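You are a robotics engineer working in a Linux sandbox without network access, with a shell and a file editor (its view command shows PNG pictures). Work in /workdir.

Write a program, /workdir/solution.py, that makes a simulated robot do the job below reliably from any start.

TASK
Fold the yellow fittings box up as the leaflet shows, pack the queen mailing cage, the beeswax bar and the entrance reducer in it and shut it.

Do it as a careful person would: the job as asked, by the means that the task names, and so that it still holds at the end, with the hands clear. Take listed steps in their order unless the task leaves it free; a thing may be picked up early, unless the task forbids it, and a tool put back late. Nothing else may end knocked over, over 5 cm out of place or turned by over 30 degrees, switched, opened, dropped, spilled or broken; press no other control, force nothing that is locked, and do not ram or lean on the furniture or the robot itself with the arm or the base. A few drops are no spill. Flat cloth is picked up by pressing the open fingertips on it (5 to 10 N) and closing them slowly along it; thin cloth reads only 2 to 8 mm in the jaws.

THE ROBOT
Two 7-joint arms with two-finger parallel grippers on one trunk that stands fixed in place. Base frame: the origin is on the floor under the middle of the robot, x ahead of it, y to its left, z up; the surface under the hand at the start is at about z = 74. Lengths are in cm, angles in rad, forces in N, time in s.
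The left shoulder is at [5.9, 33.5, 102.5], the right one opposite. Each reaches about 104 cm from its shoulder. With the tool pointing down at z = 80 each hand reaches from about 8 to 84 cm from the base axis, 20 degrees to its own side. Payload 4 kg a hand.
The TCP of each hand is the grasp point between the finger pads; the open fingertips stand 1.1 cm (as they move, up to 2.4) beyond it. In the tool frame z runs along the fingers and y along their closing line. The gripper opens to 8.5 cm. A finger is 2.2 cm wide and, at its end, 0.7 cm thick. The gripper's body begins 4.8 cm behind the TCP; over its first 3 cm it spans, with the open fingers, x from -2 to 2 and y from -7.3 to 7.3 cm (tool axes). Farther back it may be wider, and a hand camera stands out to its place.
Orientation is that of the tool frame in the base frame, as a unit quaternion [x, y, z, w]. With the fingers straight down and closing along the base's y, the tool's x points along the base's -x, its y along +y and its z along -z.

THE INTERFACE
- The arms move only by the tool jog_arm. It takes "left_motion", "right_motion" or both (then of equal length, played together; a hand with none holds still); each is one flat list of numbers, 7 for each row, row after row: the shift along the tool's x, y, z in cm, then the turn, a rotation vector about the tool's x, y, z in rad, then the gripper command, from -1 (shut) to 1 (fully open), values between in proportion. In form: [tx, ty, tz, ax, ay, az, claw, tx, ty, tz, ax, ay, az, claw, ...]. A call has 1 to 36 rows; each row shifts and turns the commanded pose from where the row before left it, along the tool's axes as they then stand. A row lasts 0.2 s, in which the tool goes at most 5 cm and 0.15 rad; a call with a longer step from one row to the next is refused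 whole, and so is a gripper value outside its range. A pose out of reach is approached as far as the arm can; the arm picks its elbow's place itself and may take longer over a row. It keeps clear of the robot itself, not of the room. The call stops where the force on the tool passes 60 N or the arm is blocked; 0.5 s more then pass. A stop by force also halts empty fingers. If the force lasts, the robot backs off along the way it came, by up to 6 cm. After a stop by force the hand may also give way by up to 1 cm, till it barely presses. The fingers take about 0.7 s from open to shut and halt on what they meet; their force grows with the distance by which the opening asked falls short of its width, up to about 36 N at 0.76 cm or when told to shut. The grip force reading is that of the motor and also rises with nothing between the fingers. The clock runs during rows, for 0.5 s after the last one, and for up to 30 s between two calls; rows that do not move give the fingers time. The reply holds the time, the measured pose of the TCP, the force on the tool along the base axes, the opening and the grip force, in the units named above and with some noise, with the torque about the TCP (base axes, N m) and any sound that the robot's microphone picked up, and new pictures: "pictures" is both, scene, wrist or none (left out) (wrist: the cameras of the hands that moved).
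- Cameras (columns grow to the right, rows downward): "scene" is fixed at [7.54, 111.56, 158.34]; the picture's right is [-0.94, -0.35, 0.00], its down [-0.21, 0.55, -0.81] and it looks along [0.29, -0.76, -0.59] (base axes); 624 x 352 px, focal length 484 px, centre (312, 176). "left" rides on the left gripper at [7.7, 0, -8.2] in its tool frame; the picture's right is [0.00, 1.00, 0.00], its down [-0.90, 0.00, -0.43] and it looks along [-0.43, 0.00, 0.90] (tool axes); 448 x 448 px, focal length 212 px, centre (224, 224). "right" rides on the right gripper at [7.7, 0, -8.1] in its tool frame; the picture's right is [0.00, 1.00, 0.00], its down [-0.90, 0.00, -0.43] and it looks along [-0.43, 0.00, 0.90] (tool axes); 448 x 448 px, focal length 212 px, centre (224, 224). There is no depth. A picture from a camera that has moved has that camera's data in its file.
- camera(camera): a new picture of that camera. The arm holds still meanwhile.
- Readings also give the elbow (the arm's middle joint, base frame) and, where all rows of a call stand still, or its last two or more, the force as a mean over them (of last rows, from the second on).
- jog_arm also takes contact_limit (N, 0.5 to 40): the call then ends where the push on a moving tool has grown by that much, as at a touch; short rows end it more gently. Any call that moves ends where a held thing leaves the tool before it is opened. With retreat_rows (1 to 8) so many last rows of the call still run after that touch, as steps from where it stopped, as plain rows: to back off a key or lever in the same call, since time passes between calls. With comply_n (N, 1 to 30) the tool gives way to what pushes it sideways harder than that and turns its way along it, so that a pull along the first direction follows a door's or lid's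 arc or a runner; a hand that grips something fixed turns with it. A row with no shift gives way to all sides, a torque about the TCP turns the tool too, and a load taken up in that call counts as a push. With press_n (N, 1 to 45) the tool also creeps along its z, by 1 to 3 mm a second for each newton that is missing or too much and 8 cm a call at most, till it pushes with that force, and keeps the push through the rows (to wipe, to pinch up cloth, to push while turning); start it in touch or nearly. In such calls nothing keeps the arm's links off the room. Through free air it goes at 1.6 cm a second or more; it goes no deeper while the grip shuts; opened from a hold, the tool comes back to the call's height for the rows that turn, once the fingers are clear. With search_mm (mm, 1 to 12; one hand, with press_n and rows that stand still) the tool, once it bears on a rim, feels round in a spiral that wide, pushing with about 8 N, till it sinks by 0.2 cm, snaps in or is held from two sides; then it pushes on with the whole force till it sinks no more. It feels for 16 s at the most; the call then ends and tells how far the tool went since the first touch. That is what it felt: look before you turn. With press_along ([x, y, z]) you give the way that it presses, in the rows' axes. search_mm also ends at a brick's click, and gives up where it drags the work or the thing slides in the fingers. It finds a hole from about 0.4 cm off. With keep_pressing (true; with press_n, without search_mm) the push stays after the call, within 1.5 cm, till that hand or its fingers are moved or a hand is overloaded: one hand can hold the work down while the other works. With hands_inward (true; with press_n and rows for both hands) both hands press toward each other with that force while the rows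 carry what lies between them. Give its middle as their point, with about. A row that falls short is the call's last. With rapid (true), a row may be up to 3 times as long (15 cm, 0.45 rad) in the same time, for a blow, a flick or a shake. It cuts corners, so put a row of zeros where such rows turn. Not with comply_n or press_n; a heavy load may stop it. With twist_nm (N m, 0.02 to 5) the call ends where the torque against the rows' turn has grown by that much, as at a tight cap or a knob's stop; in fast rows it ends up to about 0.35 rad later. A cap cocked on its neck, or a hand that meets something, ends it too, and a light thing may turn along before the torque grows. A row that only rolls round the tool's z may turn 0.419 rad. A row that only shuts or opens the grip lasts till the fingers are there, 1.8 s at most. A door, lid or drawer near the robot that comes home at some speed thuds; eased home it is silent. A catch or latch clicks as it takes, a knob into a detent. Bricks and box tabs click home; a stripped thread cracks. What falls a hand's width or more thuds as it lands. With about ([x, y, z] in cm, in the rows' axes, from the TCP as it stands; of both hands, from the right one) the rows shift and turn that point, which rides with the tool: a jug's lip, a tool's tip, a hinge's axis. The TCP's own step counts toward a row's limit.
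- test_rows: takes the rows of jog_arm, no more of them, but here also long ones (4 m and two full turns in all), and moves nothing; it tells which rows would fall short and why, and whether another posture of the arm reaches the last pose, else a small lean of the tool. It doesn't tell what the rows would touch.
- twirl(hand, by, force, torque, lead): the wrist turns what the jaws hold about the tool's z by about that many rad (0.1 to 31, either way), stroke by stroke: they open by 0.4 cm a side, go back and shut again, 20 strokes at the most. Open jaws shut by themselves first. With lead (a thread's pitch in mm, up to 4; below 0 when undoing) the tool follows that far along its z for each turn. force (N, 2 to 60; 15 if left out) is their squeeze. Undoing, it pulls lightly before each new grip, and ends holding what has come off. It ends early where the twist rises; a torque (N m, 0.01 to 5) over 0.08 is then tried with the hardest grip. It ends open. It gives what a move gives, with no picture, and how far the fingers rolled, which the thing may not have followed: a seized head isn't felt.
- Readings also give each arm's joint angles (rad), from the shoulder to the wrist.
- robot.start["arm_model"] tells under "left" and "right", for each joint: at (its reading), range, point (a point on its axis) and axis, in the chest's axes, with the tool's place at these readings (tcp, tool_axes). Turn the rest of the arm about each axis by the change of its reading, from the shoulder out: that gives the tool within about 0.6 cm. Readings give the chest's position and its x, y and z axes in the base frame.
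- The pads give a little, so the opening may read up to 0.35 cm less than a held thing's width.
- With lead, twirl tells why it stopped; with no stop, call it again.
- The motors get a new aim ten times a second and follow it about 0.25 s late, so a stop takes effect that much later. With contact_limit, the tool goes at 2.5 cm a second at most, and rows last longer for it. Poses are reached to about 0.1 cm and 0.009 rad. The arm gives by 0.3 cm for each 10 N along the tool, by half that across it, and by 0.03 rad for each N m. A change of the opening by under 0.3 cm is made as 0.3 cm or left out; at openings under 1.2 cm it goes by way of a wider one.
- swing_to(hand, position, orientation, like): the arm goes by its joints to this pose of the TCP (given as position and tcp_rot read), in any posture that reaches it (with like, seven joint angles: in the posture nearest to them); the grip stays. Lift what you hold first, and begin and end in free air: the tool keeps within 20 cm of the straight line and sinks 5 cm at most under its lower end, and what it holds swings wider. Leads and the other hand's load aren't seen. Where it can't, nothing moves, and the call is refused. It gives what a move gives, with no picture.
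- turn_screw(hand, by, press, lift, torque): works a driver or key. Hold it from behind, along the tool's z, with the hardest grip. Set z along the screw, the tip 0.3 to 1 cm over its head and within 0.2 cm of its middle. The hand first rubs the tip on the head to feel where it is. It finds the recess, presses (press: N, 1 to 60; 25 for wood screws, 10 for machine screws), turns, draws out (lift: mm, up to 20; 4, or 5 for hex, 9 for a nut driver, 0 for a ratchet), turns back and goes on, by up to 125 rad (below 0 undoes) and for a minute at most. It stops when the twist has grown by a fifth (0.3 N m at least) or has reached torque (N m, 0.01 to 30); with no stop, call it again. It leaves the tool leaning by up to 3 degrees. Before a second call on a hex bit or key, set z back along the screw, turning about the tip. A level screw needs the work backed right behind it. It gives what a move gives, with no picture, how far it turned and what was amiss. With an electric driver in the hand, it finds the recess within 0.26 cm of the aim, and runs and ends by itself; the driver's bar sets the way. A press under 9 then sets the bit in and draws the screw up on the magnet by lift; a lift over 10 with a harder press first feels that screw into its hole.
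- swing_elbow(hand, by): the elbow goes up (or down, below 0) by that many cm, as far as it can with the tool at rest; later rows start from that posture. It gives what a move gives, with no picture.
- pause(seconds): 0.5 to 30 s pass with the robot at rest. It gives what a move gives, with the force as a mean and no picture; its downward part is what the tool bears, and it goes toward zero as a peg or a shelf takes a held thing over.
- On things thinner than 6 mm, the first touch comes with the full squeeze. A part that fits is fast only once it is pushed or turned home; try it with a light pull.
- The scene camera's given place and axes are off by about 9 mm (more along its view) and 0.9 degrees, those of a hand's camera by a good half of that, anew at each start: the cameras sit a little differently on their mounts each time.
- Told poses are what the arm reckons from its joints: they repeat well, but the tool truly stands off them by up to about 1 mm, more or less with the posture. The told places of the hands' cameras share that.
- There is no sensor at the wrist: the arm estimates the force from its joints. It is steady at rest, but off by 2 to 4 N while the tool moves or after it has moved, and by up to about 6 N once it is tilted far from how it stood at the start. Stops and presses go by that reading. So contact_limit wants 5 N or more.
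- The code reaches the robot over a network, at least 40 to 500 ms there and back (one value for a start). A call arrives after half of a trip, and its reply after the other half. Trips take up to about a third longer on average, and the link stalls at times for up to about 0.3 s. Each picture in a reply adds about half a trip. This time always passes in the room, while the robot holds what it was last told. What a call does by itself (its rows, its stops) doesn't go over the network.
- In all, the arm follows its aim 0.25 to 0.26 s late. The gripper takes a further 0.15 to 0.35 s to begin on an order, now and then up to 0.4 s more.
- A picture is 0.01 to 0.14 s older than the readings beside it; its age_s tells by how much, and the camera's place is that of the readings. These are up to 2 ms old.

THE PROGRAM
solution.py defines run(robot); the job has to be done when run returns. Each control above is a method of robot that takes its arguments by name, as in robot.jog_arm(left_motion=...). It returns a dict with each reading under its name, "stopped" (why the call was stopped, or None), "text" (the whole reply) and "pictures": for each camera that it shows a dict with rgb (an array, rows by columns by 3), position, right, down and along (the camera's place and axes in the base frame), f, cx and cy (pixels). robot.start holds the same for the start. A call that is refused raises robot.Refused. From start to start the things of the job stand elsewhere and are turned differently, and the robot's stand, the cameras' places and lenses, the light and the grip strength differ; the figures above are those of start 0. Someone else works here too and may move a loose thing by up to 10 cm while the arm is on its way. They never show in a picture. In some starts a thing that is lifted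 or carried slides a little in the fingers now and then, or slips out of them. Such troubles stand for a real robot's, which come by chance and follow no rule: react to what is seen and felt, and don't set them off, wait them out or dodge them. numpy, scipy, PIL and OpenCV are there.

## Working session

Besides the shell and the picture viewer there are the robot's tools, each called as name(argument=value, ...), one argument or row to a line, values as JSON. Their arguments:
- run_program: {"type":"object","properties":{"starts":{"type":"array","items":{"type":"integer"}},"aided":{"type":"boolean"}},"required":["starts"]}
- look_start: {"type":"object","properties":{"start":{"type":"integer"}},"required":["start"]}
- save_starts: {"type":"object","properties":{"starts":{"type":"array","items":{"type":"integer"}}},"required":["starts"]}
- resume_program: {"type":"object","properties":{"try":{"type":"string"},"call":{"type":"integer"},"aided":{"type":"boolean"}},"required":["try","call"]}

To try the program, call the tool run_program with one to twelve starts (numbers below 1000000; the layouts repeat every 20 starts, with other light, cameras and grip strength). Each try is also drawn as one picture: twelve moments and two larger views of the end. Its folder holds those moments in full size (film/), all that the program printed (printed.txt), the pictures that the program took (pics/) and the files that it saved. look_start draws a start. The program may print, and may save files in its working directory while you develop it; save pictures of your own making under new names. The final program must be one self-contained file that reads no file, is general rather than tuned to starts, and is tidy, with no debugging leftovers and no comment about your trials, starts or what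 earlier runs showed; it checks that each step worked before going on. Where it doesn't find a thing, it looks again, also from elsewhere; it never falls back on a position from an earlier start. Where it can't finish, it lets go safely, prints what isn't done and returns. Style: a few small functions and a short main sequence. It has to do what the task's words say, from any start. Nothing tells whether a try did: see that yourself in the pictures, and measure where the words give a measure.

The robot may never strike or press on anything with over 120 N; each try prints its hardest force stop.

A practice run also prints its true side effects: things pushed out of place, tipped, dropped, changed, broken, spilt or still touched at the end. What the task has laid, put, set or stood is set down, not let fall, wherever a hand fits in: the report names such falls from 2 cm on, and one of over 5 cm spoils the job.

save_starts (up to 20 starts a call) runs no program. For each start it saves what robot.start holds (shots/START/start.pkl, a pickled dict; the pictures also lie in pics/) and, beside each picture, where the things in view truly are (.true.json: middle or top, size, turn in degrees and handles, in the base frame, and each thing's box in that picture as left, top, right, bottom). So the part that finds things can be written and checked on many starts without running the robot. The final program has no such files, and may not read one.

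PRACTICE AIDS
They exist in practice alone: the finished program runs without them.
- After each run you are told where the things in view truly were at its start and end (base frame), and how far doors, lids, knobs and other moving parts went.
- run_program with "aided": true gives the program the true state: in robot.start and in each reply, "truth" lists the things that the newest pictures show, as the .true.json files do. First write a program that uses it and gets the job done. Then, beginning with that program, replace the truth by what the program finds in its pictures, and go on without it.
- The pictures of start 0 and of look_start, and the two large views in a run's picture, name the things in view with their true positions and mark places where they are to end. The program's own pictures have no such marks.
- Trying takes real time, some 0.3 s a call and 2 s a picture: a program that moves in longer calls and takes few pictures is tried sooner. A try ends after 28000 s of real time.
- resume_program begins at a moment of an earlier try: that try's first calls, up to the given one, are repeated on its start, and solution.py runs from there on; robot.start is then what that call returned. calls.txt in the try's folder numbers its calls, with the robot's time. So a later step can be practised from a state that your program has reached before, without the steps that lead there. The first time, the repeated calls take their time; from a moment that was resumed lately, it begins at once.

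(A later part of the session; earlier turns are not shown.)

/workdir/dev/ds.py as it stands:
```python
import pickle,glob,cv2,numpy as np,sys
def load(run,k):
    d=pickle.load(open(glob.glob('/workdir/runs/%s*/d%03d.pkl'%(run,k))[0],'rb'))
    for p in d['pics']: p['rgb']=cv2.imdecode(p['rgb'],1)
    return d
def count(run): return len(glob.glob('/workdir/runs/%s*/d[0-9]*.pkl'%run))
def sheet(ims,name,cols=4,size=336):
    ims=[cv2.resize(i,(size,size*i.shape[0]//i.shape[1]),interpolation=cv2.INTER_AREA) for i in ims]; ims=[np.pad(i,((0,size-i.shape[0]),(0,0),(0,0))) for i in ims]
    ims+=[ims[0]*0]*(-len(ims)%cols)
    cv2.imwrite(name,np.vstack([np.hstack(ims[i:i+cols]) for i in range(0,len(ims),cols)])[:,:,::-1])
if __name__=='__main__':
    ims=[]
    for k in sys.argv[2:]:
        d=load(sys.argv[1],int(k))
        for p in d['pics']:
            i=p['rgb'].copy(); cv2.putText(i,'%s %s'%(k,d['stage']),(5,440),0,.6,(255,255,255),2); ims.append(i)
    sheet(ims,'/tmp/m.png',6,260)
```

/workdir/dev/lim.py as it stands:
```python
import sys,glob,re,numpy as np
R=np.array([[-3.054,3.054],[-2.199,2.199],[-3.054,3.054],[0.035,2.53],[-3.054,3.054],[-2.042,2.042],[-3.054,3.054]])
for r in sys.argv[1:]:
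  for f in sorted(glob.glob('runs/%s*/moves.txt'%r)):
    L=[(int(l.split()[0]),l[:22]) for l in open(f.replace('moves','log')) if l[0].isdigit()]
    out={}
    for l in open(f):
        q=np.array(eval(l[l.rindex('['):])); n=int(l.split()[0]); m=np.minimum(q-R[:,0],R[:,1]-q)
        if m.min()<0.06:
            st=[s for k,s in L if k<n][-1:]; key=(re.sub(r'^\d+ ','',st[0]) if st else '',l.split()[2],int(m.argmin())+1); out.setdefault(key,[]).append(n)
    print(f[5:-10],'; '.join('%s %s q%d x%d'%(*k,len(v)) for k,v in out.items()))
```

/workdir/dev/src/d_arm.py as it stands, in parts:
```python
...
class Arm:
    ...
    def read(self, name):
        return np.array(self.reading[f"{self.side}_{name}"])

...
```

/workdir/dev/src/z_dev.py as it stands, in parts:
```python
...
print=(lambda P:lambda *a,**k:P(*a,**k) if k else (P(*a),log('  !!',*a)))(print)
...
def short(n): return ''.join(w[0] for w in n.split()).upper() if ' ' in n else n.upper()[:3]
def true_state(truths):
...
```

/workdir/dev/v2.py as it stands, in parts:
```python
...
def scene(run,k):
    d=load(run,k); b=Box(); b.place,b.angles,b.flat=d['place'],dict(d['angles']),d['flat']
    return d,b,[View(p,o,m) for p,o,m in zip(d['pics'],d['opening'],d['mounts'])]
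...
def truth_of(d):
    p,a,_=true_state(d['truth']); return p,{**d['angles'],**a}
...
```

run_program(
  starts=[6,7,8,9,11,13],
  aided=true,
)

```text
start 6: the program ran to its end; ended at 1624 s after 713 calls; force stops 1, the hardest at 60 N; side effects: none; picture: runs/054_start6/film.png
truly, at the start (base frame, cm): yellow fittings box middle [42.0, 21.0, 74.1], turned 19.0 degrees; queen mailing cage middle [55.9, -5.0, 75.0], turned -53.0 degrees; yellow fittings box inside top [41.9, 21.2, 74.3], turned 19.0 degrees; beeswax bar middle [38.6, -7.6, 74.9], turned -87.0 degrees; entrance reducer middle [34.0, -19.5, 74.9], turned -14.0 degrees; yellow fittings box right side middle [52.5, 24.6, 74.1], turned to 0.0 degrees (shut 90.0, open 0.0); yellow fittings box right front ear middle [55.8, 14.8, 74.1], turned to -0.0 degrees (shut 90.0, open 0.0); yellow fittings box right back ear middle [49.3, 34.0, 74.1], turned to 0.0 degrees (shut 90.0, open 0.0); yellow fittings box front wall middle [45.2, 11.5, 74.1], turned to -0.0 degrees (shut 90.0, open 0.0); yellow fittings box back wall middle [38.8, 30.6, 74.1], turned to -0.0 degrees (shut 90.0, open 0.0); yellow fittings box wall top middle [46.1, 8.9, 74.1], turned to -0.0 degrees (shut 90.0, open 0.0); yellow fittings box inner wall middle [47.0, 6.3, 74.1], turned to 0.0 degrees (shut 90.0, open 0.0); yellow fittings box left side middle [31.5, 17.5, 74.1], turned to 0.0 degrees (shut 90.0, open 0.0); fittings box leaflet middle [75.7, 13.1, 87.3], turned -94.0 degrees; yellow fittings box right lid wing middle [45.1, 43.1, 74.1], turned to 0.0 degrees (shut 90.0, open 0.0); yellow fittings box left front ear middle [34.8, 7.8, 74.1], turned to -0.0 degrees (shut 90.0, open 0.0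)
truly, at the end (base frame, cm): yellow fittings box inside top [43.9, 20.0, 74.3], turned -1.0 degrees; yellow fittings box wall top middle [43.8, 12.5, 79.0], turned to 83.7 degrees (shut 90.0, open 0.0); yellow fittings box lid flap middle [43.9, 13.3, 77.0], turned to 86.9 degrees (shut 90.0, open 0.0); yellow fittings box front wall middle [43.8, 12.2, 76.6], turned to 89.4 degrees (shut 90.0, open 0.0); yellow fittings box inner wall middle [43.8, 12.9, 76.7], turned to 95.4 degrees (shut 90.0, open 0.0); yellow fittings box lid middle [43.9, 20.6, 78.9], turned to 92.7 degrees (shut 90.0, open 0.0); yellow fittings box right lid wing middle [52.2, 20.2, 77.1], turned to 88.2 degrees (shut 90.0, open 0.0); yellow fittings box right side middle [52.6, 19.7, 76.6], turned to 89.2 degrees (shut 90.0, open 0.0); yellow fittings box back wall middle [44.0, 27.6, 76.6], turned to 87.3 degrees (shut 90.0, open 0.0); yellow fittings box left lid wing middle [35.7, 20.4, 77.1], turned to 88.4 degrees (shut 90.0, open 0.0); yellow fittings box left side middle [35.3, 20.0, 76.6], turned to 89.2 degrees (shut 90.0, open 0.0); fittings box leaflet middle [75.7, 13.1, 87.3], turned -94.0 degrees
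truly, parts that move: yellow fittings box right side turns from 90 (shut) to 0 (open) degrees: 0 at the start, 0 to 159.5 on the way, 89.2 at the end; yellow fittings box right front ear turns from 90 (shut) to 0 (open) degrees: -0 at the start, -72.8 to 106 on the way, 89.6 at the end; yellow fittings box right back ear turns from 90 (shut) to 0 (open) degrees: 0 at the start, -72.7 to 90.1 on the way, 89.4 at the end; yellow fittings box front wall turns from 90 (shut) to 0 (open) degrees: -0 at the start, -0 to 92.5 on the way, 89.4 at the end; yellow fittings box back wall turns from 90 (shut) to 0 (open) degrees: -0 at the start, -1.8 to 90.5 on the way, 87.3 at the end; yellow fittings box wall top turns from 90 (shut) to 0 (open) degrees: -0 at the start, -0 to 92.8 on the way, 83.7 at the end; yellow fittings box inner wall turns from 90 (shut) to 0 (open) degrees: 0 at the start, 0 to 120.8 on the way, 95.4 at the end; yellow fittings box left side turns from 90 (shut) to 0 (open) degrees: 0 at the start, 0 to 159.2 on the way, 89.2 at the end
fold_side: stopped in row 7 (left hand): the force on the tool passed its limit at 60 N (the readings are from after the stop); the commanded pose is now the measured one

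start 7: the program ran to its end; ended at 1246 s after 613 calls; force stops 0; side effects: none; picture: runs/054_start7/film.png
truly, at the start (base frame, cm): yellow fittings box middle [53.1, 13.3, 74.2], turned -5.0 degrees; queen mailing cage middle [64.1, -7.8, 75.0], turned 73.0 degrees; yellow fittings box inside top [53.1, 13.5, 74.3], turned -5.0 degrees; beeswax bar middle [47.5, -11.0, 74.9], turned 61.0 degrees; entrance reducer middle [56.1, -5.9, 75.2], turned 105.0 degrees; yellow fittings box left back ear middle [42.9, 24.2, 74.1], turned to 0.0 degrees (shut 90.0, open 0.0); yellow fittings box back wall middle [53.9, 23.3, 74.1], turned to 0.0 degrees (shut 90.0, open 0.0); yellow fittings box inner wall middle [51.7, -2.2, 74.1], turned to -0.0 degrees (shut 90.0, open 0.0); yellow fittings box left lid wing middle [44.8, 34.0, 74.2], turned to 0.0 degrees (shut 90.0, open 0.0); yellow fittings box lid middle [54.8, 32.9, 74.2], turned to 0.0 degrees (shut 90.0, open 0.0); yellow fittings box wall top middle [51.9, 0.5, 74.2], turned to -0.0 degrees (shut 90.0, open 0.0); yellow fittings box left side middle [42.0, 14.3, 74.2], turned to 0.0 degrees (shut 90.0, open 0.0); yellow fittings box front wall middle [52.2, 3.3, 74.2], turned to -0.0 degrees (shut 90.0, open 0.0); yellow fittings box right back ear middle [64.9, 22.3, 74.2], turned to 0.0 degrees (shut 90.0, open 0.0); yellow fittings box right front ear middle [63.2, 2.1, 74.2], turned to -0.0 degrees (shut 90.0, open 0.0); yellow fittings box right lid wing middle [64.8, 32.3, 74.2], turned to 0.0 degrees (shut 90.0, open 0.0)
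truly, at the end (base frame, cm): yellow fittings box inside top [43.7, 20.1, 74.3], turned 0.0 degrees; yellow fittings box wall top middle [43.8, 12.6, 79.0], turned to 83.7 degrees (shut 90.0, open 0.0); yellow fittings box front wall middle [43.8, 12.3, 76.6], turned to 89.4 degrees (shut 90.0, open 0.0); yellow fittings box inner wall middle [43.8, 13.0, 76.7], turned to 95.4 degrees (shut 90.0, open 0.0); yellow fittings box lid flap middle [43.8, 13.4, 76.5], turned to 85.4 degrees (shut 90.0, open 0.0); yellow fittings box lid middle [43.7, 20.7, 78.7], turned to 94.3 degrees (shut 90.0, open 0.0); yellow fittings box back wall middle [43.7, 27.7, 76.6], turned to 87.5 degrees (shut 90.0, open 0.0); yellow fittings box right lid wing middle [52.0, 20.5, 76.9], turned to 88.3 degrees (shut 90.0, open 0.0); yellow fittings box right side middle [52.4, 20.0, 76.6], turned to 89.5 degrees (shut 90.0, open 0.0); yellow fittings box left lid wing middle [35.5, 20.4, 76.9], turned to 88.6 degrees (shut 90.0, open 0.0); yellow fittings box left side middle [35.1, 19.9, 76.6], turned to 89.5 degrees (shut 90.0, open 0.0); fittings box leaflet middle [77.3, 25.0, 87.3], turned -87.0 degrees
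truly, parts that move: yellow fittings box left back ear turns from 90 (shut) to 0 (open) degrees: 0 at the start, -72.5 to 89.6 on the way, 89.6 at the end; yellow fittings box back wall turns from 90 (shut) to 0 (open) degrees: 0 at the start, -1.6 to 90.5 on the way, 87.5 at the end; yellow fittings box inner wall turns from 90 (shut) to 0 (open) degrees: -0 at the start, -0.8 to 120 on the way, 95.4 at the end; yellow fittings box left lid wing turns from 90 (shut) to 0 (open) degrees: 0 at the start, 0 to 111 on the way, 88.6 at the end; yellow fittings box lid turns from 90 (shut) to 0 (open) degrees: 0 at the start, -0.6 to 94.3 on the way, 94.3 at the end; yellow fittings box wall top turns from 90 (shut) to 0 (open) degrees: -0 at the start, -0 to 93.1 on the way, 83.7 at the end; yellow fittings box left side turns from 90 (shut) to 0 (open) degrees: 0 at the start, 0 to 159.4 on the way, 89.5 at the end; yellow fittings box front wall turns from 90 (shut) to 0 (open) degrees: -0 at the start, -0.1 to 92.5 on the way, 89.4 at the end

start 8: the program ran to its end; ended at 1566 s after 653 calls; force stops 0; side effects: none; picture: runs/054_start8/film.png
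truly, at the start (base frame, cm): yellow fittings box middle [42.4, 7.5, 74.1], turned 27.0 degrees; queen mailing cage middle [48.3, -14.5, 75.0], turned -174.0 degrees; yellow fittings box inside top [42.3, 7.7, 74.3], turned 27.0 degrees; beeswax bar middle [34.0, -30.7, 74.9], turned -173.0 degrees; entrance reducer middle [49.4, -23.6, 74.9], turned 65.0 degrees; yellow fittings box right side middle [52.2, 12.5, 74.1], turned to 0.0 degrees (shut 90.0, open 0.0); yellow fittings box back wall middle [37.8, 16.5, 74.1], turned to -0.0 degrees (shut 90.0, open 0.0); yellow fittings box right back ear middle [47.7, 21.4, 74.1], turned to 0.0 degrees (shut 90.0, open 0.0); yellow fittings box front wall middle [46.9, -1.5, 74.1], turned to -0.0 degrees (shut 90.0, open 0.0); yellow fittings box right front ear middle [56.9, 3.4, 74.1], turned to -0.0 degrees (shut 90.0, open 0.0); yellow fittings box left side middle [32.5, 2.5, 74.1], turned to 0.0 degrees (shut 90.0, open 0.0); yellow fittings box wall top middle [48.2, -3.9, 74.1], turned to -0.0 degrees (shut 90.0, open 0.0); yellow fittings box left back ear middle [28.0, 11.4, 74.1], turned to 0.0 degrees (shut 90.0, open 0.0); yellow fittings box lid middle [33.5, 25.0, 74.1], turned to -0.0 degrees (shut 90.0, open 0.0); yellow fittings box inner wall middle [49.4, -6.3, 74.1], turned to 0.0 degrees (shut 90.0, open 0.0); yellow fittings box right lid wing middle [42.3, 29.8, 74.1], turned to 0.0 degrees (shut 90.0, open 0.0)
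truly, at the end (base frame, cm): yellow fittings box inside top [43.9, 15.1, 74.3], turned 0.0 degrees; yellow fittings box wall top middle [43.8, 7.6, 79.0], turned to 81.3 degrees (shut 90.0, open 0.0); yellow fittings box front wall middle [43.8, 7.3, 76.6], turned to 89.5 degrees (shut 90.0, open 0.0); yellow fittings box inner wall middle [43.8, 8.0, 76.7], turned to 97.7 degrees (shut 90.0, open 0.0); yellow fittings box lid flap middle [43.8, 8.4, 76.7], turned to 86.0 degrees (shut 90.0, open 0.0); yellow fittings box lid middle [43.9, 15.7, 78.8], turned to 93.7 degrees (shut 90.0, open 0.0); yellow fittings box right lid wing middle [52.1, 15.3, 77.0], turned to 88.7 degrees (shut 90.0, open 0.0); yellow fittings box back wall middle [43.9, 22.7, 76.6], turned to 87.4 degrees (shut 90.0, open 0.0); yellow fittings box right side middle [52.6, 14.9, 76.6], turned to 89.4 degrees (shut 90.0, open 0.0); yellow fittings box left lid wing middle [35.6, 15.5, 77.0], turned to 88.7 degrees (shut 90.0, open 0.0); yellow fittings box left side middle [35.2, 15.0, 76.6], turned to 89.4 degrees (shut 90.0, open 0.0); fittings box leaflet middle [74.3, 22.2, 87.3], turned -92.0 degrees; follower board middle [54.0, 73.5, 81.7], turned -90.0 degrees; slotted separator middle [49.0, 73.5, 78.7], turned -90.0 degrees; board rack middle [51.5, 73.5, 76.1], turned -90.0 degrees
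truly, parts that move: yellow fittings box right side turns from 90 (shut) to 0 (open) degrees: 0 at the start, 0 to 160 on the way, 89.4 at the end; yellow fittings box back wall turns from 90 (shut) to 0 (open) degrees: -0 at the start, -1.5 to 90.5 on the way, 87.4 at the end; yellow fittings box right back ear turns from 90 (shut) to 0 (open) degrees: 0 at the start, -74.7 to 90.1 on the way, 89.6 at the end; yellow fittings box front wall turns from 90 (shut) to 0 (open) degrees: -0 at the start, -0.1 to 92.2 on the way, 89.5 at the end; yellow fittings box right front ear turns from 90 (shut) to 0 (open) degrees: -0 at the start, -74.8 to 104.2 on the way, 89.6 at the end; yellow fittings box left side turns from 90 (shut) to 0 (open) degrees: 0 at the start, 0 to 159.3 on the way, 89.4 at the end; yellow fittings box wall top turns from 90 (shut) to 0 (open) degrees: -0 at the start, -0 to 90.5 on the way, 81.3 at the end; yellow fittings box left back ear turns from 90 (shut) to 0 (open) degrees: 0 at the start, -72.3 to 83.6 on the way, 83.4 at the end
pack: right hand out of reach, approached as far as the arm can: row 16 (row 16: the arm would meet the other arm; short by 0.6 cm and 0.035 rad)
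letting go: stopped in row 9 (right hand): the arm was blocked (hand on the other arm); the commanded pose is now the measured one
pack: stopped in row 4 (right hand): the arm was blocked (hand on the other arm); the commanded pose is now the measured one

start 9: the program ran to its end; ended at 1716 s after 690 calls; force stops 0; side effects: none; picture: runs/054_start9/film.png
truly, at the start (base frame, cm): yellow fittings box middle [43.6, 21.7, 74.1], turned 22.0 degrees; queen mailing cage middle [43.6, -13.6, 75.0], turned -152.0 degrees; yellow fittings box inside top [43.5, 21.8, 74.3], turned 22.0 degrees; beeswax bar middle [66.3, -9.4, 74.9], turned 4.0 degrees; entrance reducer middle [41.2, -2.9, 74.9], turned -18.0 degrees; yellow fittings box right back ear middle [50.0, 35.1, 74.1], turned to 0.0 degrees (shut 90.0, open 0.0); yellow fittings box right lid wing middle [45.3, 43.9, 74.1], turned to 0.0 degrees (shut 90.0, open 0.0); yellow fittings box right side middle [53.8, 25.9, 74.1], turned to 0.0 degrees (shut 90.0, open 0.0); yellow fittings box back wall middle [39.8, 31.0, 74.1], turned to -0.0 degrees (shut 90.0, open 0.0); yellow fittings box lid middle [36.1, 39.8, 74.1], turned to -0.0 degrees (shut 90.0, open 0.0); fittings box leaflet middle [78.3, 39.7, 87.3], turned -74.0 degrees; yellow fittings box inner wall middle [49.5, 7.3, 74.1], turned to -0.0 degrees (shut 90.0, open 0.0); yellow fittings box right front ear middle [57.7, 16.4, 74.1], turned to -0.0 degrees (shut 90.0, open 0.0); yellow fittings box lid flap middle [32.6, 48.2, 74.1], turned to 0.0 degrees (shut 90.0, open 0.0); yellow fittings box wall top middle [48.5, 9.8, 74.1], turned to -0.0 degrees (shut 90.0, open 0.0); yellow fittings box left back ear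 middle [29.6, 26.7, 74.1], turned to 0.0 degrees (shut 90.0, open 0.0)
truly, at the end (base frame, cm): yellow fittings box inside top [44.0, 20.2, 74.3], turned 0.0 degrees; yellow fittings box wall top middle [43.9, 12.6, 79.0], turned to 88.2 degrees (shut 90.0, open 0.0); yellow fittings box front wall middle [43.9, 12.3, 76.6], turned to 89.4 degrees (shut 90.0, open 0.0); yellow fittings box inner wall middle [43.9, 13.0, 76.6], turned to 90.9 degrees (shut 90.0, open 0.0); yellow fittings box lid flap middle [43.9, 13.5, 76.8], turned to 86.1 degrees (shut 90.0, open 0.0); yellow fittings box lid middle [44.0, 20.7, 78.8], turned to 93.5 degrees (shut 90.0, open 0.0); yellow fittings box right lid wing middle [52.2, 20.4, 77.0], turned to 88.2 degrees (shut 90.0, open 0.0); yellow fittings box right side middle [52.7, 19.9, 76.6], turned to 89.4 degrees (shut 90.0, open 0.0); yellow fittings box back wall middle [44.0, 27.8, 76.6], turned to 87.4 degrees (shut 90.0, open 0.0); yellow fittings box left lid wing middle [35.7, 20.5, 77.0], turned to 88.4 degrees (shut 90.0, open 0.0); yellow fittings box left side middle [35.3, 20.0, 76.6], turned to 89.4 degrees (shut 90.0, open 0.0); fittings box leaflet middle [78.3, 39.7, 87.3], turned -74.0 degrees
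truly, parts that move: yellow fittings box right back ear turns from 90 (shut) to 0 (open) degrees: 0 at the start, -71.3 to 90 on the way, 89.4 at the end; yellow fittings box right lid wing turns from 90 (shut) to 0 (open) degrees: 0 at the start, 0 to 110 on the way, 88.2 at the end; yellow fittings box right side turns from 90 (shut) to 0 (open) degrees: 0 at the start, 0 to 159.2 on the way, 89.4 at the end; yellow fittings box back wall turns from 90 (shut) to 0 (open) degrees: -0 at the start, -2 to 90.5 on the way, 87.4 at the end; yellow fittings box lid turns from 90 (shut) to 0 (open) degrees: -0 at the start, -1.1 to 93.5 on the way, 93.5 at the end; yellow fittings box inner wall turns from 90 (shut) to 0 (open) degrees: -0 at the start, -0 to 109.4 on the way, 90.9 at the end; yellow fittings box right front ear turns from 90 (shut) to 0 (open) degrees: -0 at the start, -71.4 to 98.9 on the way, 89.6 at the end; yellow fittings box lid flap turns from 90 (shut) to 0 (open) degrees: 0 at the start, 0 to 97.3 on the way, 86.1 at the end

start 11: the program ran to its end; ended at 1210 s after 592 calls; force stops 0; side effects: none; picture: runs/054_start11/film.png
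truly, at the start (base frame, cm): yellow fittings box middle [43.8, 11.0, 74.1], turned 28.0 degrees; queen mailing cage middle [42.5, -15.1, 75.0], turned -83.0 degrees; yellow fittings box inside top [43.8, 11.2, 74.3], turned 28.0 degrees; beeswax bar middle [62.2, -10.4, 74.9], turned -44.0 degrees; entrance reducer middle [52.9, -15.4, 74.9], turned -81.0 degrees; yellow fittings box inner wall middle [51.0, -2.7, 74.1], turned to 0.0 degrees (shut 90.0, open 0.0); yellow fittings box back wall middle [39.2, 20.0, 74.1], turned to -0.0 degrees (shut 90.0, open 0.0); yellow fittings box wall top middle [49.8, -0.3, 74.1], turned to -0.0 degrees (shut 90.0, open 0.0); yellow fittings box left front ear middle [38.8, -3.2, 74.1], turned to -0.0 degrees (shut 90.0, open 0.0); yellow fittings box right back ear middle [49.0, 25.0, 74.1], turned to 0.0 degrees (shut 90.0, open 0.0); yellow fittings box front wall middle [48.5, 2.1, 74.1], turned to -0.0 degrees (shut 90.0, open 0.0); yellow fittings box right side middle [53.7, 16.1, 74.1], turned to 0.0 degrees (shut 90.0, open 0.0); yellow fittings box lid middle [34.8, 28.4, 74.1], turned to -0.0 degrees (shut 90.0, open 0.0); yellow fittings box left back ear middle [29.4, 14.8, 74.1], turned to 0.0 degrees (shut 90.0, open 0.0); yellow fittings box left side middle [34.0, 5.9, 74.1], turned to 0.0 degrees (shut 90.0, open 0.0); yellow fittings box right lid wing middle [43.5, 33.3, 74.1], turned to 0.0 degrees (shut 90.0, open 0.0)
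truly, at the end (base frame, cm): yellow fittings box inside top [43.9, 20.1, 74.3], turned -1.0 degrees; yellow fittings box wall top middle [43.8, 12.6, 79.0], turned to 82.4 degrees (shut 90.0, open 0.0); yellow fittings box front wall middle [43.8, 12.3, 76.6], turned to 89.4 degrees (shut 90.0, open 0.0); yellow fittings box inner wall middle [43.8, 13.0, 76.7], turned to 96.7 degrees (shut 90.0, open 0.0); yellow fittings box lid flap middle [43.8, 13.4, 76.7], turned to 86.0 degrees (shut 90.0, open 0.0); yellow fittings box lid middle [43.9, 20.7, 78.8], turned to 93.7 degrees (shut 90.0, open 0.0); yellow fittings box right lid wing middle [52.1, 20.3, 77.0], turned to 88.5 degrees (shut 90.0, open 0.0); yellow fittings box right side middle [52.5, 19.9, 76.6], turned to 89.4 degrees (shut 90.0, open 0.0); yellow fittings box back wall middle [43.9, 27.7, 76.6], turned to 87.4 degrees (shut 90.0, open 0.0); yellow fittings box left lid wing middle [35.6, 20.5, 77.0], turned to 88.4 degrees (shut 90.0, open 0.0); yellow fittings box left side middle [35.2, 20.0, 76.6], turned to 89.4 degrees (shut 90.0, open 0.0); fittings box leaflet middle [78.4, 18.5, 87.3], turned -97.0 degrees
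truly, parts that move: yellow fittings box inner wall turns from 90 (shut) to 0 (open) degrees: 0 at the start, -1.6 to 119.3 on the way, 96.7 at the end; yellow fittings box back wall turns from 90 (shut) to 0 (open) degrees: -0 at the start, -1.7 to 90.5 on the way, 87.4 at the end; yellow fittings box wall top turns from 90 (shut) to 0 (open) degrees: -0 at the start, -0 to 91.9 on the way, 82.4 at the end; yellow fittings box left front ear turns from 90 (shut) to 0 (open) degrees: -0 at the start, -73.7 to 106.8 on the way, 89.6 at the end; yellow fittings box right back ear turns from 90 (shut) to 0 (open) degrees: 0 at the start, -73.5 to 90.1 on the way, 89.6 at the end; yellow fittings box front wall turns from 90 (shut) to 0 (open) degrees: -0 at the start, -0.1 to 92.5 on the way, 89.4 at the end; yellow fittings box right side turns from 90 (shut) to 0 (open) degrees: 0 at the start, 0 to 159.8 on the way, 89.4 at the end; yellow fittings box lid turns from 90 (shut) to 0 (open) degrees: -0 at the start, -3.1 to 93.7 on the way, 93.7 at the end

start 13: the program ran to its end; ended at 1424 s after 600 calls; force stops 0; side effects: none; picture: runs/054_start13/film.png
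truly, at the start (base frame, cm): yellow fittings box middle [42.0, 14.2, 74.1], turned 16.0 degrees; queen mailing cage middle [49.8, -12.6, 75.0], turned -171.0 degrees; yellow fittings box inside top [41.9, 14.3, 74.3], turned 16.0 degrees; beeswax bar middle [61.2, -16.7, 74.9], turned -165.0 degrees; entrance reducer middle [47.5, -7.2, 74.9], turned -179.0 degrees; yellow fittings box right side middle [52.6, 17.3, 74.1], turned to 0.0 degrees (shut 90.0, open 0.0); yellow fittings box right back ear middle [49.8, 26.9, 74.1], turned to 0.0 degrees (shut 90.0, open 0.0); yellow fittings box back wall middle [39.1, 23.8, 74.1], turned to -0.0 degrees (shut 90.0, open 0.0); yellow fittings box right front ear middle [55.5, 7.5, 74.1], turned to -0.0 degrees (shut 90.0, open 0.0); yellow fittings box right lid wing middle [46.0, 36.1, 74.1], turned to 0.0 degrees (shut 90.0, open 0.0); fittings box leaflet middle [74.0, 29.5, 87.3], turned -93.0 degrees; yellow fittings box front wall middle [44.8, 4.5, 74.1], turned to -0.0 degrees (shut 90.0, open 0.0); yellow fittings box lid middle [36.4, 33.0, 74.1], turned to 0.0 degrees (shut 90.0, open 0.0); yellow fittings box wall top middle [45.6, 1.9, 74.1], turned to -0.0 degrees (shut 90.0, open 0.0); yellow fittings box left side middle [31.4, 11.1, 74.1], turned to 0.0 degrees (shut 90.0, open 0.0); yellow fittings box left back ear middle [28.6, 20.7, 74.1], turned to 0.0 degrees (shut 90.0, open 0.0)
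truly, at the end (base frame, cm): yellow fittings box inside top [43.8, 20.2, 74.3], turned 1.0 degrees; yellow fittings box wall top middle [43.9, 12.7, 79.0], turned to 82.0 degrees (shut 90.0, open 0.0); yellow fittings box front wall middle [43.9, 12.3, 76.6], turned to 89.5 degrees (shut 90.0, open 0.0); yellow fittings box inner wall middle [43.9, 13.1, 76.7], turned to 97.1 degrees (shut 90.0, open 0.0); yellow fittings box lid flap middle [43.9, 13.5, 76.7], turned to 86.0 degrees (shut 90.0, open 0.0); yellow fittings box lid middle [43.8, 20.7, 78.8], turned to 93.7 degrees (shut 90.0, open 0.0); yellow fittings box right lid wing middle [52.0, 20.5, 77.0], turned to 88.4 degrees (shut 90.0, open 0.0); yellow fittings box right side middle [52.5, 20.1, 76.6], turned to 89.4 degrees (shut 90.0, open 0.0); yellow fittings box back wall middle [43.7, 27.8, 76.6], turned to 87.4 degrees (shut 90.0, open 0.0); yellow fittings box left lid wing middle [35.5, 20.4, 77.0], turned to 88.5 degrees (shut 90.0, open 0.0); yellow fittings box left side middle [35.1, 19.9, 76.6], turned to 89.4 degrees (shut 90.0, open 0.0); fittings box leaflet middle [74.0, 29.5, 87.3], turned -93.0 degrees
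truly, parts that move: yellow fittings box right side turns from 90 (shut) to 0 (open) degrees: 0 at the start, 0 to 158.6 on the way, 89.4 at the end; yellow fittings box right back ear turns from 90 (shut) to 0 (open) degrees: 0 at the start, -70.5 to 90 on the way, 89.5 at the end; yellow fittings box back wall turns from 90 (shut) to 0 (open) degrees: -0 at the start, -1.9 to 90.5 on the way, 87.4 at the end; yellow fittings box right front ear turns from 90 (shut) to 0 (open) degrees: -0 at the start, -70.5 to 106.5 on the way, 89.6 at the end; yellow fittings box right lid wing turns from 90 (shut) to 0 (open) degrees: 0 at the start, 0 to 109 on the way, 88.4 at the end; yellow fittings box front wall turns from 90 (shut) to 0 (open) degrees: -0 at the start, -0.1 to 92.5 on the way, 89.5 at the end; yellow fittings box lid turns from 90 (shut) to 0 (open) degrees: 0 at the start, -1 to 93.7 on the way, 93.7 at the end; yellow fittings box wall top turns from 90 (shut) to 0 (open) degrees: -0 at the start, -0 to 92.8 on the way, 82 at the end
```

```bash
cd /workdir; for k in 6 8 9 7 11 13; do echo "## $k"; grep -E "=>|!!|look|ELBOW|pack|clear|shut|work |wide|STOP|roll" runs/054_start$k/log.txt | cut -c1-175; done; python3 dev/lim.py 054
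```

```text
## 6
   wide search [42.14 21.19 18.41] q 0.84
   work [44. 20.  0.] [-0.07 -0.11  0.  ]
31 clear the blank's way: 3:q0.3b0.2 4:q0.2 => False
54 clear the blank's way: 5:q0.3b0.2 5: 6:q0.2 6: 7: 7: 8:q0.3b0.2 8:e0.1
63 slide the blank to the: => False
79 slide the blank to the: => False
93 slide the blank to the: => False
107 slide the blank to the: => False
121 slide the blank to the: => False
135 slide the blank to the: => False
149 slide the blank to the: => False
163 slide the blank to the: => False
   202 STOP stopped in row 7 (left hand): the force on the tool passed its limit at 60 N (the readings are from after the stop); the commanded pose is now the measured one
187 fold up the near side: => TROUBLE
  !! fold_side: stopped in row 7 (left hand): the force on the tool passed its limit at 60 N (the readings are from after the stop); the commanded pose is now the measured one
319 roll the front wall ov: FW=4/8,WT=17/12(38 q0.64)
  630 look71 [43.93 19.92 -0.12] moved [-0.01 -0.01  0.  ] err [ 0.    0.11 -0.07] q 0.47
618 pack the queen mailing: 69:q0.3b0.2 70:q0.3
636 pack the beeswax bar: 72:b0.2 73:b0.0
655 pack the entrance redu: 75: 76: 77: 78:e0.1 79:e0.1
683 shut the lid: BW=29,LID=3/2(82 q0.66) BW=87/87,LID=92/93(83 q0.93) NW=76(83 q0.93) FW=71/88(83 q0.93)
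## 8
   wide search [42.19  7.39 26.88] q 0.86
2 survey the table: ELBOW -10
   work [44. 15.  0.] [-0.08 -0.06  0.  ]
41 clear the blank's way: 3: 3:e0.1 4:q0.3 4:e0.2 5:q0.5 5:e0.5 6:q0.2b0.1 6:e0.1
52 slide the blank to the: => False
70 slide the blank to the: => False
84 slide the blank to the: => False
98 slide the blank to the: => False
112 slide the blank to the: => False
243 roll the front wall ov: FW=2/4,WT=17/13(30 q0.70) FW=31/15,WT=56/14(32 q0.64)
  530 look58 [43.76 14.98 -0.05] moved [-0.24 -0.02 -0.05] err [0.02 0.11 0.31] q 0.46
530 pack the queen mailing: 59:q0.4 60:q0.3 61:q0.6 62:q0.2b0.1 63:q0.3
555 pack the beeswax bar: 65: 66: 67:q!54,34 => TROUBLE
  !! pack: right hand out of reach, approached as far as the arm can: row 16 (row 16: the arm would meet the other arm; short by 0.6 cm and 0.035 rad)
   568 STOP stopped in row 9 (right hand): the arm was blocked (hand on the other arm); the commanded pose is now the measured one
  !! letting go: stopped in row 9 (right hand): the arm was blocked (hand on the other arm); the commanded pose is now the measured one
   570 STOP stopped in row 4 (right hand): the arm was blocked (hand on the other arm); the commanded pose is now the measured one
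  !! pack: stopped in row 4 (right hand): the arm was blocked (hand on the other arm); the commanded pose is now the measured one
580 pack the beeswax bar: 69: 70: 71: 72:b0.1 73:b0.3
604 pack the entrance redu: 75:e0.5 76:e0.0
625 shut the lid: BW=29,LID=1/0(79 q0.52) BW=86/87,LID=93/94(80 q0.88) NW=80(80 q0.89) FW=69/89(80 q0.88)
## 9
   wide search [43.45 22.05 22.11] q 0.78
   work [44. 20.  0.] [ 0.07 -0.06  0.  ]
39 clear the blank's way: 3:q0.3 3:e0.1 4:e0.1 => False
62 clear the blank's way: 5:q0.2 5:e0.1 6:q0.1b0.1 6:e0.1 7: 7: 8:q0.1 8:e0.2
71 slide the blank to the: => False
  93 look10 [44.43 20.05 10.82] moved [ 0.43  0.05 10.82] err [-0.07  0.09 -1.03] q 0.82
89 slide the blank to the: => False
103 slide the blank to the: => False
117 slide the blank to the: => False
131 slide the blank to the: => False
264 roll the front wall ov: FW=5/9,WT=20/14(32 q0.65) => False
312 roll the front wall ov: FW=49/51,WT=88/54(35 q0.48)
546 stand the lid up: BW=25,LID=11/10(61 q0.64) => False
602 pack the queen mailing: 64:q0.3 65:q0.2b0.4 66:q0.1
622 pack the beeswax bar: 68: 69:b0.4 70:b0.1
643 pack the entrance redu: 72:e0.1 73:e0.0
662 shut the lid: BW=25,LID=12/10(76 q0.64) BW=86/87,LID=92/94(77 q0.88) NW=70(77 q0.88) FW=69/88(77 q0.88)
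## 7
   wide search [52.82 12.65 -5.09] q 0.64
   work [44. 20.  0.] [-0.12 -0.07  0.  ]
34 clear the blank's way: 3:e!60,4b0.2 4:q0.1 5:q0.4 => False
61 clear the blank's way: 6:q0.0b0.2 6:e0.2 7:e0.1 => False
82 clear the blank's way: 8:q0.0b0.2 8:e0.1 9:b0.1 9:e0.1 10:b0.1 10:e0.1 11:q0.2b0.2 11:e0.1
91 slide the blank to the: => False
107 slide the blank to the: => False
242 roll the front wall ov: FW=-3/0,WT=12/7(33 q0.77) FW=3/15,WT=31/10(35 q0.75)
  316 look39 [45.71 19.66  3.78] moved [ 0.31 -0.15  0.42] err [ 0.33 -0.02  0.61] q 0.67
  503 look60 [44.75 20.73  0.8 ] moved [ 0.19 -0.09  0.08] err [ 0.31 -0.01  0.43] q 0.63
526 pack the queen mailing: 62:q0.0b0.2 63:q0.2
544 pack the beeswax bar: 65:b0.2 66:b0.3
563 pack the entrance redu: 68:e0.1 69:e0.1
584 shut the lid: BW=27,LID=8/6(72 q0.67) BW=86/88,LID=94/94(73 q0.91) NW=76(73 q0.91) FW=84/88(73 q0.91)
## 11
   wide search [43.18 11.19 27.6 ] q 0.73
2 survey the table: ELBOW -4
   work [44. 20.  0.] [-0.08 -0.07  0.  ]
40 clear the blank's way: 3:q0.4b0.3 4:q0.2 => False
63 clear the blank's way: 5:q0.1b0.4 5: 6:b0.3 6:e0.1 7: 7:e0.2 8:q0.2 8:e0.1
72 slide the blank to the: => False
89 slide the blank to the: => False
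219 roll the front wall ov: FW=-3/-0,WT=12/8(29 q0.74) FW=3/15,WT=31/10(31 q0.70)
  506 look57 [43.8  19.96 -0.02] moved [-0.2  -0.04 -0.02] err [-0.06  0.07  0.13] q 0.48
  518 look60 [43.85 19.83 -0.05] moved [ 0.04 -0.1   0.15] err [-0.01 -0.06  0.07] q 0.50
506 pack the queen mailing: 58:q0.2b0.3 59:q0.3
524 pack the beeswax bar: 61:b0.3 62:b0.0
  558 look66 [43.74 19.87 -0.45] moved [0.29 0.1  0.12] err [-0.02  0.03 -0.08] q 0.49
544 pack the entrance redu: 64:e0.2 65:e0.2
564 shut the lid: BW=27,LID=3/-0(68 q0.66) BW=87/87,LID=92/94(69 q0.93) NW=88(69 q0.92) FW=66/88(69 q0.93)
## 13
   wide search [41.96 14.3  16.12] q 0.60
2 survey the table: ELBOW -6
   work [44. 20.  0.] [-0.05 -0.14  0.  ]
34 clear the blank's way: 3:q0.5b0.4 3:e0.0 4:q0.1b0.3 4:e0.1 5:q0.4 5: 6:q0.2 6:e0.1
45 slide the blank to the: => False
180 roll the front wall ov: FW=-0/0,WT=11/11(27 q0.68) FW=1/15,WT=36/12(29 q0.64)
  252 look33 [45.52 21.32  0.86] moved [ 0.32 -0.04  0.63] err [ 0.36 -0.02  0.51] q 0.56
235 fold in the back ears: NBE=-25(34 q0.68) FBE=116/87(34 q0.69) => False
292 raise the back wall: BW=25,LID=11/12(39 q0.62) => False
  377 look44 [43.91 20.22 -0.03] moved [-0.07  0.12 -0.11] err [-0.02  0.31 -0.09] q 0.74
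  527 look63 [43.78 20.24  0.1 ] moved [-0.01  0.05  0.21] err [0.05 0.25 0.15] q 0.48
514 pack the queen mailing: 61:q0.8b0.4 62:q0.4
533 pack the beeswax bar: 64:b0.4 65:b0.4
552 pack the entrance redu: 67:e0.1 68:e0.1
571 shut the lid: BW=20,LID=20/10(71 q0.58) BW=87/87,LID=92/94(72 q0.88) NW=76(72 q0.88) FW=68/88(72 q0.87)
054_start11 crease the near wi l q7 x2; crease the near wi l q4 x3
054_start13 crease the near wi l q4 x1; crease the near wi l q7 x2
054_start6 crease the near wi l q7 x5; crease the near wi l q4 x3
054_start7 crease the near wi l q7 x3; crease the near wi l q4 x3
054_start8 crease the near wi l q4 x4; pack the beeswax b r q4 x5
054_start9 crease the near wi l q7 x3; crease the near wi l q4 x2
```

```bash
cd /workdir && python3 - <<'E'
exec(open('/workdir/dev/v2.py').read())
for r in ('054_start6','054_start8','054_start9','053_start3','053_start10'):
    print(r,end=' ')
    for k in range(3,22):
        d=load(r,k)
        if d['stage'].startswith('slide') and d['kind']=='look': print(true_state(d['truth'])[0].round(1),end=' ')
    print()
E
awk '$1>62 && $1<108' runs/054_start6/moves.txt | cut -c1-100; awk '$1>192 && $1<204' runs/054_start6/moves.txt | cut -c1-170;
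```

```text
054_start6 [42.  21.  18.9] [44.2 20.2  9.2] [44.3 20.2  7.9] [44.2 20.2  6.9] [44.3 20.2  5.3] [44.2 20.2  4.9] [44.2 20.1  4.2] [44.2 20.1  4. ] [44.2 20.1  3.2] [44.2 20.1  3. ] 
054_start8 [42.4  7.5 26.9] [44.4 15.2  6.2] [44.3 15.1  4.9] [44.3 15.1  3.9] [44.3 15.1  3.7] [44.2 15.1  3.2] [44.2 15.1  3. ] 
054_start9 [43.6 21.7 22.4] [44.5 20.  11.8] [44.5 20.1  7. ] [44.4 20.1  4.6] [44.4 20.1  3.9] [44.4 20.1  3.3] [44.4 20.1  3.3] 
053_start3 [58.8  3.2  1.1] [48.4 14.6  2.7] [48.4 14.6  2.6] [45.5 14.9  1.5] [45.5 14.9  1.4] [44.2 14.8  0.4] [44.2 14.8  0.4] 
053_start10 [53.2  2.5 -2.1] [46.8 14.4  4. ] [46.8 14.4  4. ] [45.5 14.9  1.8] [45.5 14.9  1.9] [44.7 14.9  1.1] [44.7 14.9  1.1] 
64 travel l tip [ 2.95 22.04 11.  ] F [-2.  1.  1.] w 2.99  [16.41, 46.6, 140.91] [-0.874, 0.429, -0
65 travel r tip [-2.16 -2.12 10.87] F [0. 0. 1.] w 2.99  [23.51, -5.31, 128.91] [1.025, 0.89, 0.11, 
67 travel r tip [-2.06 -2.16 11.05] F [-1. -1.  0.] w 2.99  [29.2, -9.2, 128.19] [0.815, 0.918, -0.3
70 travel l tip [ 2.98 22.06 11.02] F [-2. -1.  0.] w 2.99  [16.41, 46.6, 140.91] [-0.874, 0.429, -0
71 travel l tip [ 2.98 22.06  1.58] F [-1. -1.  0.] w 2.99  [24.8, 48.5, 136.81] [-0.667, 0.625, -0.
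72 touch l tip [ 2.97 22.11  0.29] F [-1.  0.  0.] w 2.99 touch [25.99, 48.49, 136.1] [-0.634, 0.653
73 travel r tip [-2.08 -2.07 11.05] F [-1. -0.  0.] w 2.99  [29.2, -9.1, 128.2] [0.819, 0.92, -0.375
74 travel r tip [-2.1  -2.11  1.46] F [ 2. -1. -0.] w 2.99  [30.9, -6.99, 124.29] [0.822, 1.031, -0.
75 touch r tip [-2.06 -2.12  0.33] F [ 1. -0.  1.] w 2.99 touch [31.1, -6.8, 123.72] [0.822, 1.047, 
76 traced l tip [ 6.52 20.84  0.18] F [-9.  4. 14.] w 3.12  [32.2, 50.19, 130.6] [-0.56, 0.848, -0.6
77 rise l tip [ 6.8  20.66  0.5 ] F [-1.  1. -2.] w 2.99 touch [31.9, 50.31, 130.81] [-0.569, 0.843,
78 rise l tip [ 6.53 20.88 10.99] F [-1. -2. -1.] w 2.99  [26.29, 49.32, 135.61] [-0.649, 0.675, -0.
79 rise r tip [-0.75 -2.46 11.03] F [ 0. -0. -0.] w 2.96  [29.21, -9.31, 128.3] [0.812, 0.913, -0.27
80 travel l tip [ 2.91 21.98 10.99] F [-1. -1. -2.] w 2.99  [23.1, 49.02, 137.48] [-0.723, 0.6, -0.7
81 travel r tip [-2.11 -2.1  10.92] F [-0. -0.  0.] w 2.96  [28.8, -8.82, 128.3] [0.833, 0.916, -0.2
84 travel l tip [ 2.97 22.03 10.99] F [-1.  1. -1.] w 2.99  [20.71, 48.01, 139.0] [-0.761, 0.532, -0
85 travel l tip [ 3.   21.99  1.48] F [-3. -0.  0.] w 2.99  [27.49, 49.3, 134.8] [-0.625, 0.703, -0.
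86 touch l tip [ 3.02 22.05  0.25] F [-1. -0.  1.] w 2.99 touch [28.46, 49.3, 134.1] [-0.606, 0.728,
87 travel r tip [-2.1  -2.08 10.98] F [-0.  1.  0.] w 2.96  [29.41, -9.02, 127.9] [0.813, 0.927, -0.
88 travel r tip [-2.11 -2.1   1.41] F [-0.  1. -0.] w 2.96  [31.1, -7.09, 124.11] [0.817, 1.037, -0.
89 touch r tip [-2.05 -2.08  0.32] F [-0. -0.  1.] w 2.99 touch [31.41, -6.79, 123.49] [0.817, 1.052
90 traced l tip [ 4.76 21.46  0.2 ] F [-10.   2.  13.] w 3.12  [31.21, 50.2, 131.39] [-0.578, 0.82, 
91 rise l tip [ 5.13 21.24  0.59] F [-3.  0. -2.] w 2.99 touch [30.89, 50.1, 131.8] [-0.579, 0.808, 
92 rise l tip [ 4.72 21.5  11.08] F [-2. -1. -3.] w 2.99  [24.8, 49.0, 136.59] [-0.675, 0.635, -0.74
93 rise r tip [-1.75 -1.85 11.02] F [ 0.  0. -1.] w 2.99  [28.19, -8.6, 128.71] [0.85, 0.902, -0.255
94 travel l tip [ 3.11 22.05 10.95] F [ 1. -0. -0.] w 2.99  [23.2, 48.8, 137.5] [-0.712, 0.599, -0.7
95 travel r tip [-2.04 -2.09 11.03] F [1. 1. 0.] w 2.99  [28.69, -8.81, 128.4] [0.833, 0.913, -0.284
98 travel l tip [ 3.02 21.93 10.94] F [-1.  0. -0.] w 2.99  [21.23, 47.99, 138.69] [-0.745, 0.541, -
99 travel l tip [ 2.96 21.87  1.5 ] F [-0.  0. -1.] w 2.99  [27.8, 49.2, 134.6] [-0.616, 0.71, -0.53
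100 touch l tip [ 3.02 21.9   0.28] F [-2.  0.  1.] w 2.99 touch [28.82, 49.3, 133.89] [-0.599, 0.73
101 travel r tip [-2.05 -2.14 10.96] F [0. 0. 0.] w 2.96  [29.3, -9.0, 128.0] [0.817, 0.925, -0.314,
102 travel r tip [-2.06 -2.12  1.45] F [ 1. -0. -0.] w 2.96  [31.1, -7.02, 124.1] [0.819, 1.035, -0.
103 touch r tip [-2.06 -2.07  0.33] F [ 1. -0.  1.] w 2.99 touch [31.31, -6.69, 123.52] [0.82, 1.051
104 traced l tip [ 4.58 21.3   0.17] F [-12.   4.  16.] w 3.17  [31.2, 49.89, 131.69] [-0.571, 0.812
105 rise l tip [ 4.94 21.09  0.42] F [-2.  1. -2.] w 2.99 touch [31.0, 49.9, 131.8] [-0.572, 0.81, -
106 rise l tip [ 4.57 21.29 11.1 ] F [-1. -1. -2.] w 2.99  [24.72, 48.6, 136.79] [-0.668, 0.627, -0.
107 rise r tip [-1.87 -1.86 11.  ] F [0. 1. 0.] w 2.99  [28.11, -8.6, 128.7] [0.852, 0.902, -0.25, 1
194 pin l tip [ 5.51 -0.07  1.52] F [-1. -1. -0.] w 2.99  [36.9, 39.18, 130.41] [-0.176, 0.855, -0.723, 1.796, 0.768, 0.801, -1.004]
195 touch l tip [ 5.5  -0.07  0.22] F [-1. -0. -0.] w 2.99 touch [37.5, 38.79, 129.8] [-0.162, 0.873, -0.698, 1.805, 0.787, 0.77, -1.018]
196 press l tip [ 5.51 -0.1   0.18] F [-8.  2. 30.] w 3.17  [37.5, 38.5, 129.91] [-0.152, 0.873, -0.688, 1.805, 0.789, 0.764, -1.023]
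197 travel r tip [-15.67  -0.12  11.01] F [1. 0. 1.] w 2.99  [26.8, -9.6, 130.61] [0.866, 0.846, -0.588, 1.274, 0.469, 1.159, 1.71]
200 pry_up r tip [-15.62  -0.1    0.88] F [-1.  1. -0.] w 2.99  [28.4, -6.5, 126.2] [0.887, 0.979, -0.529, 1.36, 0.543, 0.949, 1.653]
201 touch r tip [-15.64  -0.1    0.06] F [-0.  1.  0.] w 2.99 touch [28.6, -6.19, 125.78] [0.888, 0.991, -0.524, 1.365, 0.55, 0.932, 1.648]
202 pry_up r tip [-14.39  -0.18   0.06] F [-0.  0. -0.] w 2.99 touch [29.41, -6.5, 125.3] [0.864, 1.007, -0.534, 1.332, 0.543, 0.958, 1.686]
203 grip l tip [ 5.64 -0.09  0.32] F [-0.  0. -1.] w 4.68  [37.52, 38.51, 129.92] [-0.152, 0.871, -0.686, 1.803, 0.787, 0.763, -1.019]
```

```bash
cd /workdir && python3 - <<'E'
exec(open('/workdir/dev/v2.py').read())
ims=[]
for r,k in (('054_start13',34),('054_start13',37),('054_start8',67)):
    d,b,V=scene(r,k); print(d['stage'],d['kind'],b.place,{short(n):round(a) for n,a in b.angles.items()},{short(n):round(a) for n,a in truth_of(d)[1].items()})
    for v in V: ims.append(v.picture['rgb'])
sheet(ims,'/tmp/m.png',3,448)
E
sed -n '/235 fold/,/lay the/p' runs/054_start13/log.txt | cut -c1-150
```

```text
fold in the back ears look [45.52 21.32  0.86] {'NS': 89, 'NFE': 90, 'NBE': 84, 'FS': 89, 'FFE': 90, 'FBE': 84, 'FW': 90, 'WT': 87, 'IW': 94} {'NS': 89, 'NFE': 90, 'NBE': 84, 'FS': 90, 'FFE': 90, 'FBE': 87, 'FW': 0, 'WT': 90, 'IW': 89, 'LID': 0, 'FLA': 0, 'BW': 0}
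fold in the back ears look [45.14 21.46  0.24] {'NS': 89, 'NFE': 90, 'NBE': 84, 'FS': 89, 'FFE': 90, 'FBE': 116, 'FW': 90, 'WT': 87, 'IW': 94} {'NS': 89, 'NFE': 90, 'NBE': 84, 'FS': 90, 'FFE': 90, 'FBE': 87, 'FW': 0, 'WT': 88, 'IW': 91, 'LID': 0, 'FLA': 0, 'BW': 0}
pack the beeswax bar find [43.79 14.93 -0.34] {'NS': 89, 'NFE': 90, 'NBE': 85, 'FS': 89, 'FFE': 90, 'FBE': 86, 'FW': 89, 'WT': 87, 'IW': 94, 'BW': 30, 'LID': 1, 'FLA': 51, 'NW': 89} {'NS': 89, 'NFE': 90, 'NBE': 83, 'FS': 89, 'FFE': 90, 'FBE': 84, 'FW': 90, 'WT': 81, 'IW': 98, 'BW': 30, 'LID': 0, 'FLA': 51, 'NW': 90}
235 fold in the back ears: NBE=-25(34 q0.68) FBE=116/87(34 q0.69) => False
266 fold in the back ears: NBE=91(37 q0.67) FBE=89/87(37 q0.68)
292 raise the back wall: BW=25,LID=11/12(39 q0.62) => False
320 raise the back wall: BW=28,LID=10/12(41 q0.64)
348 lay the lid back: BW=7/6,LID=4/5(43 q0.63)
```

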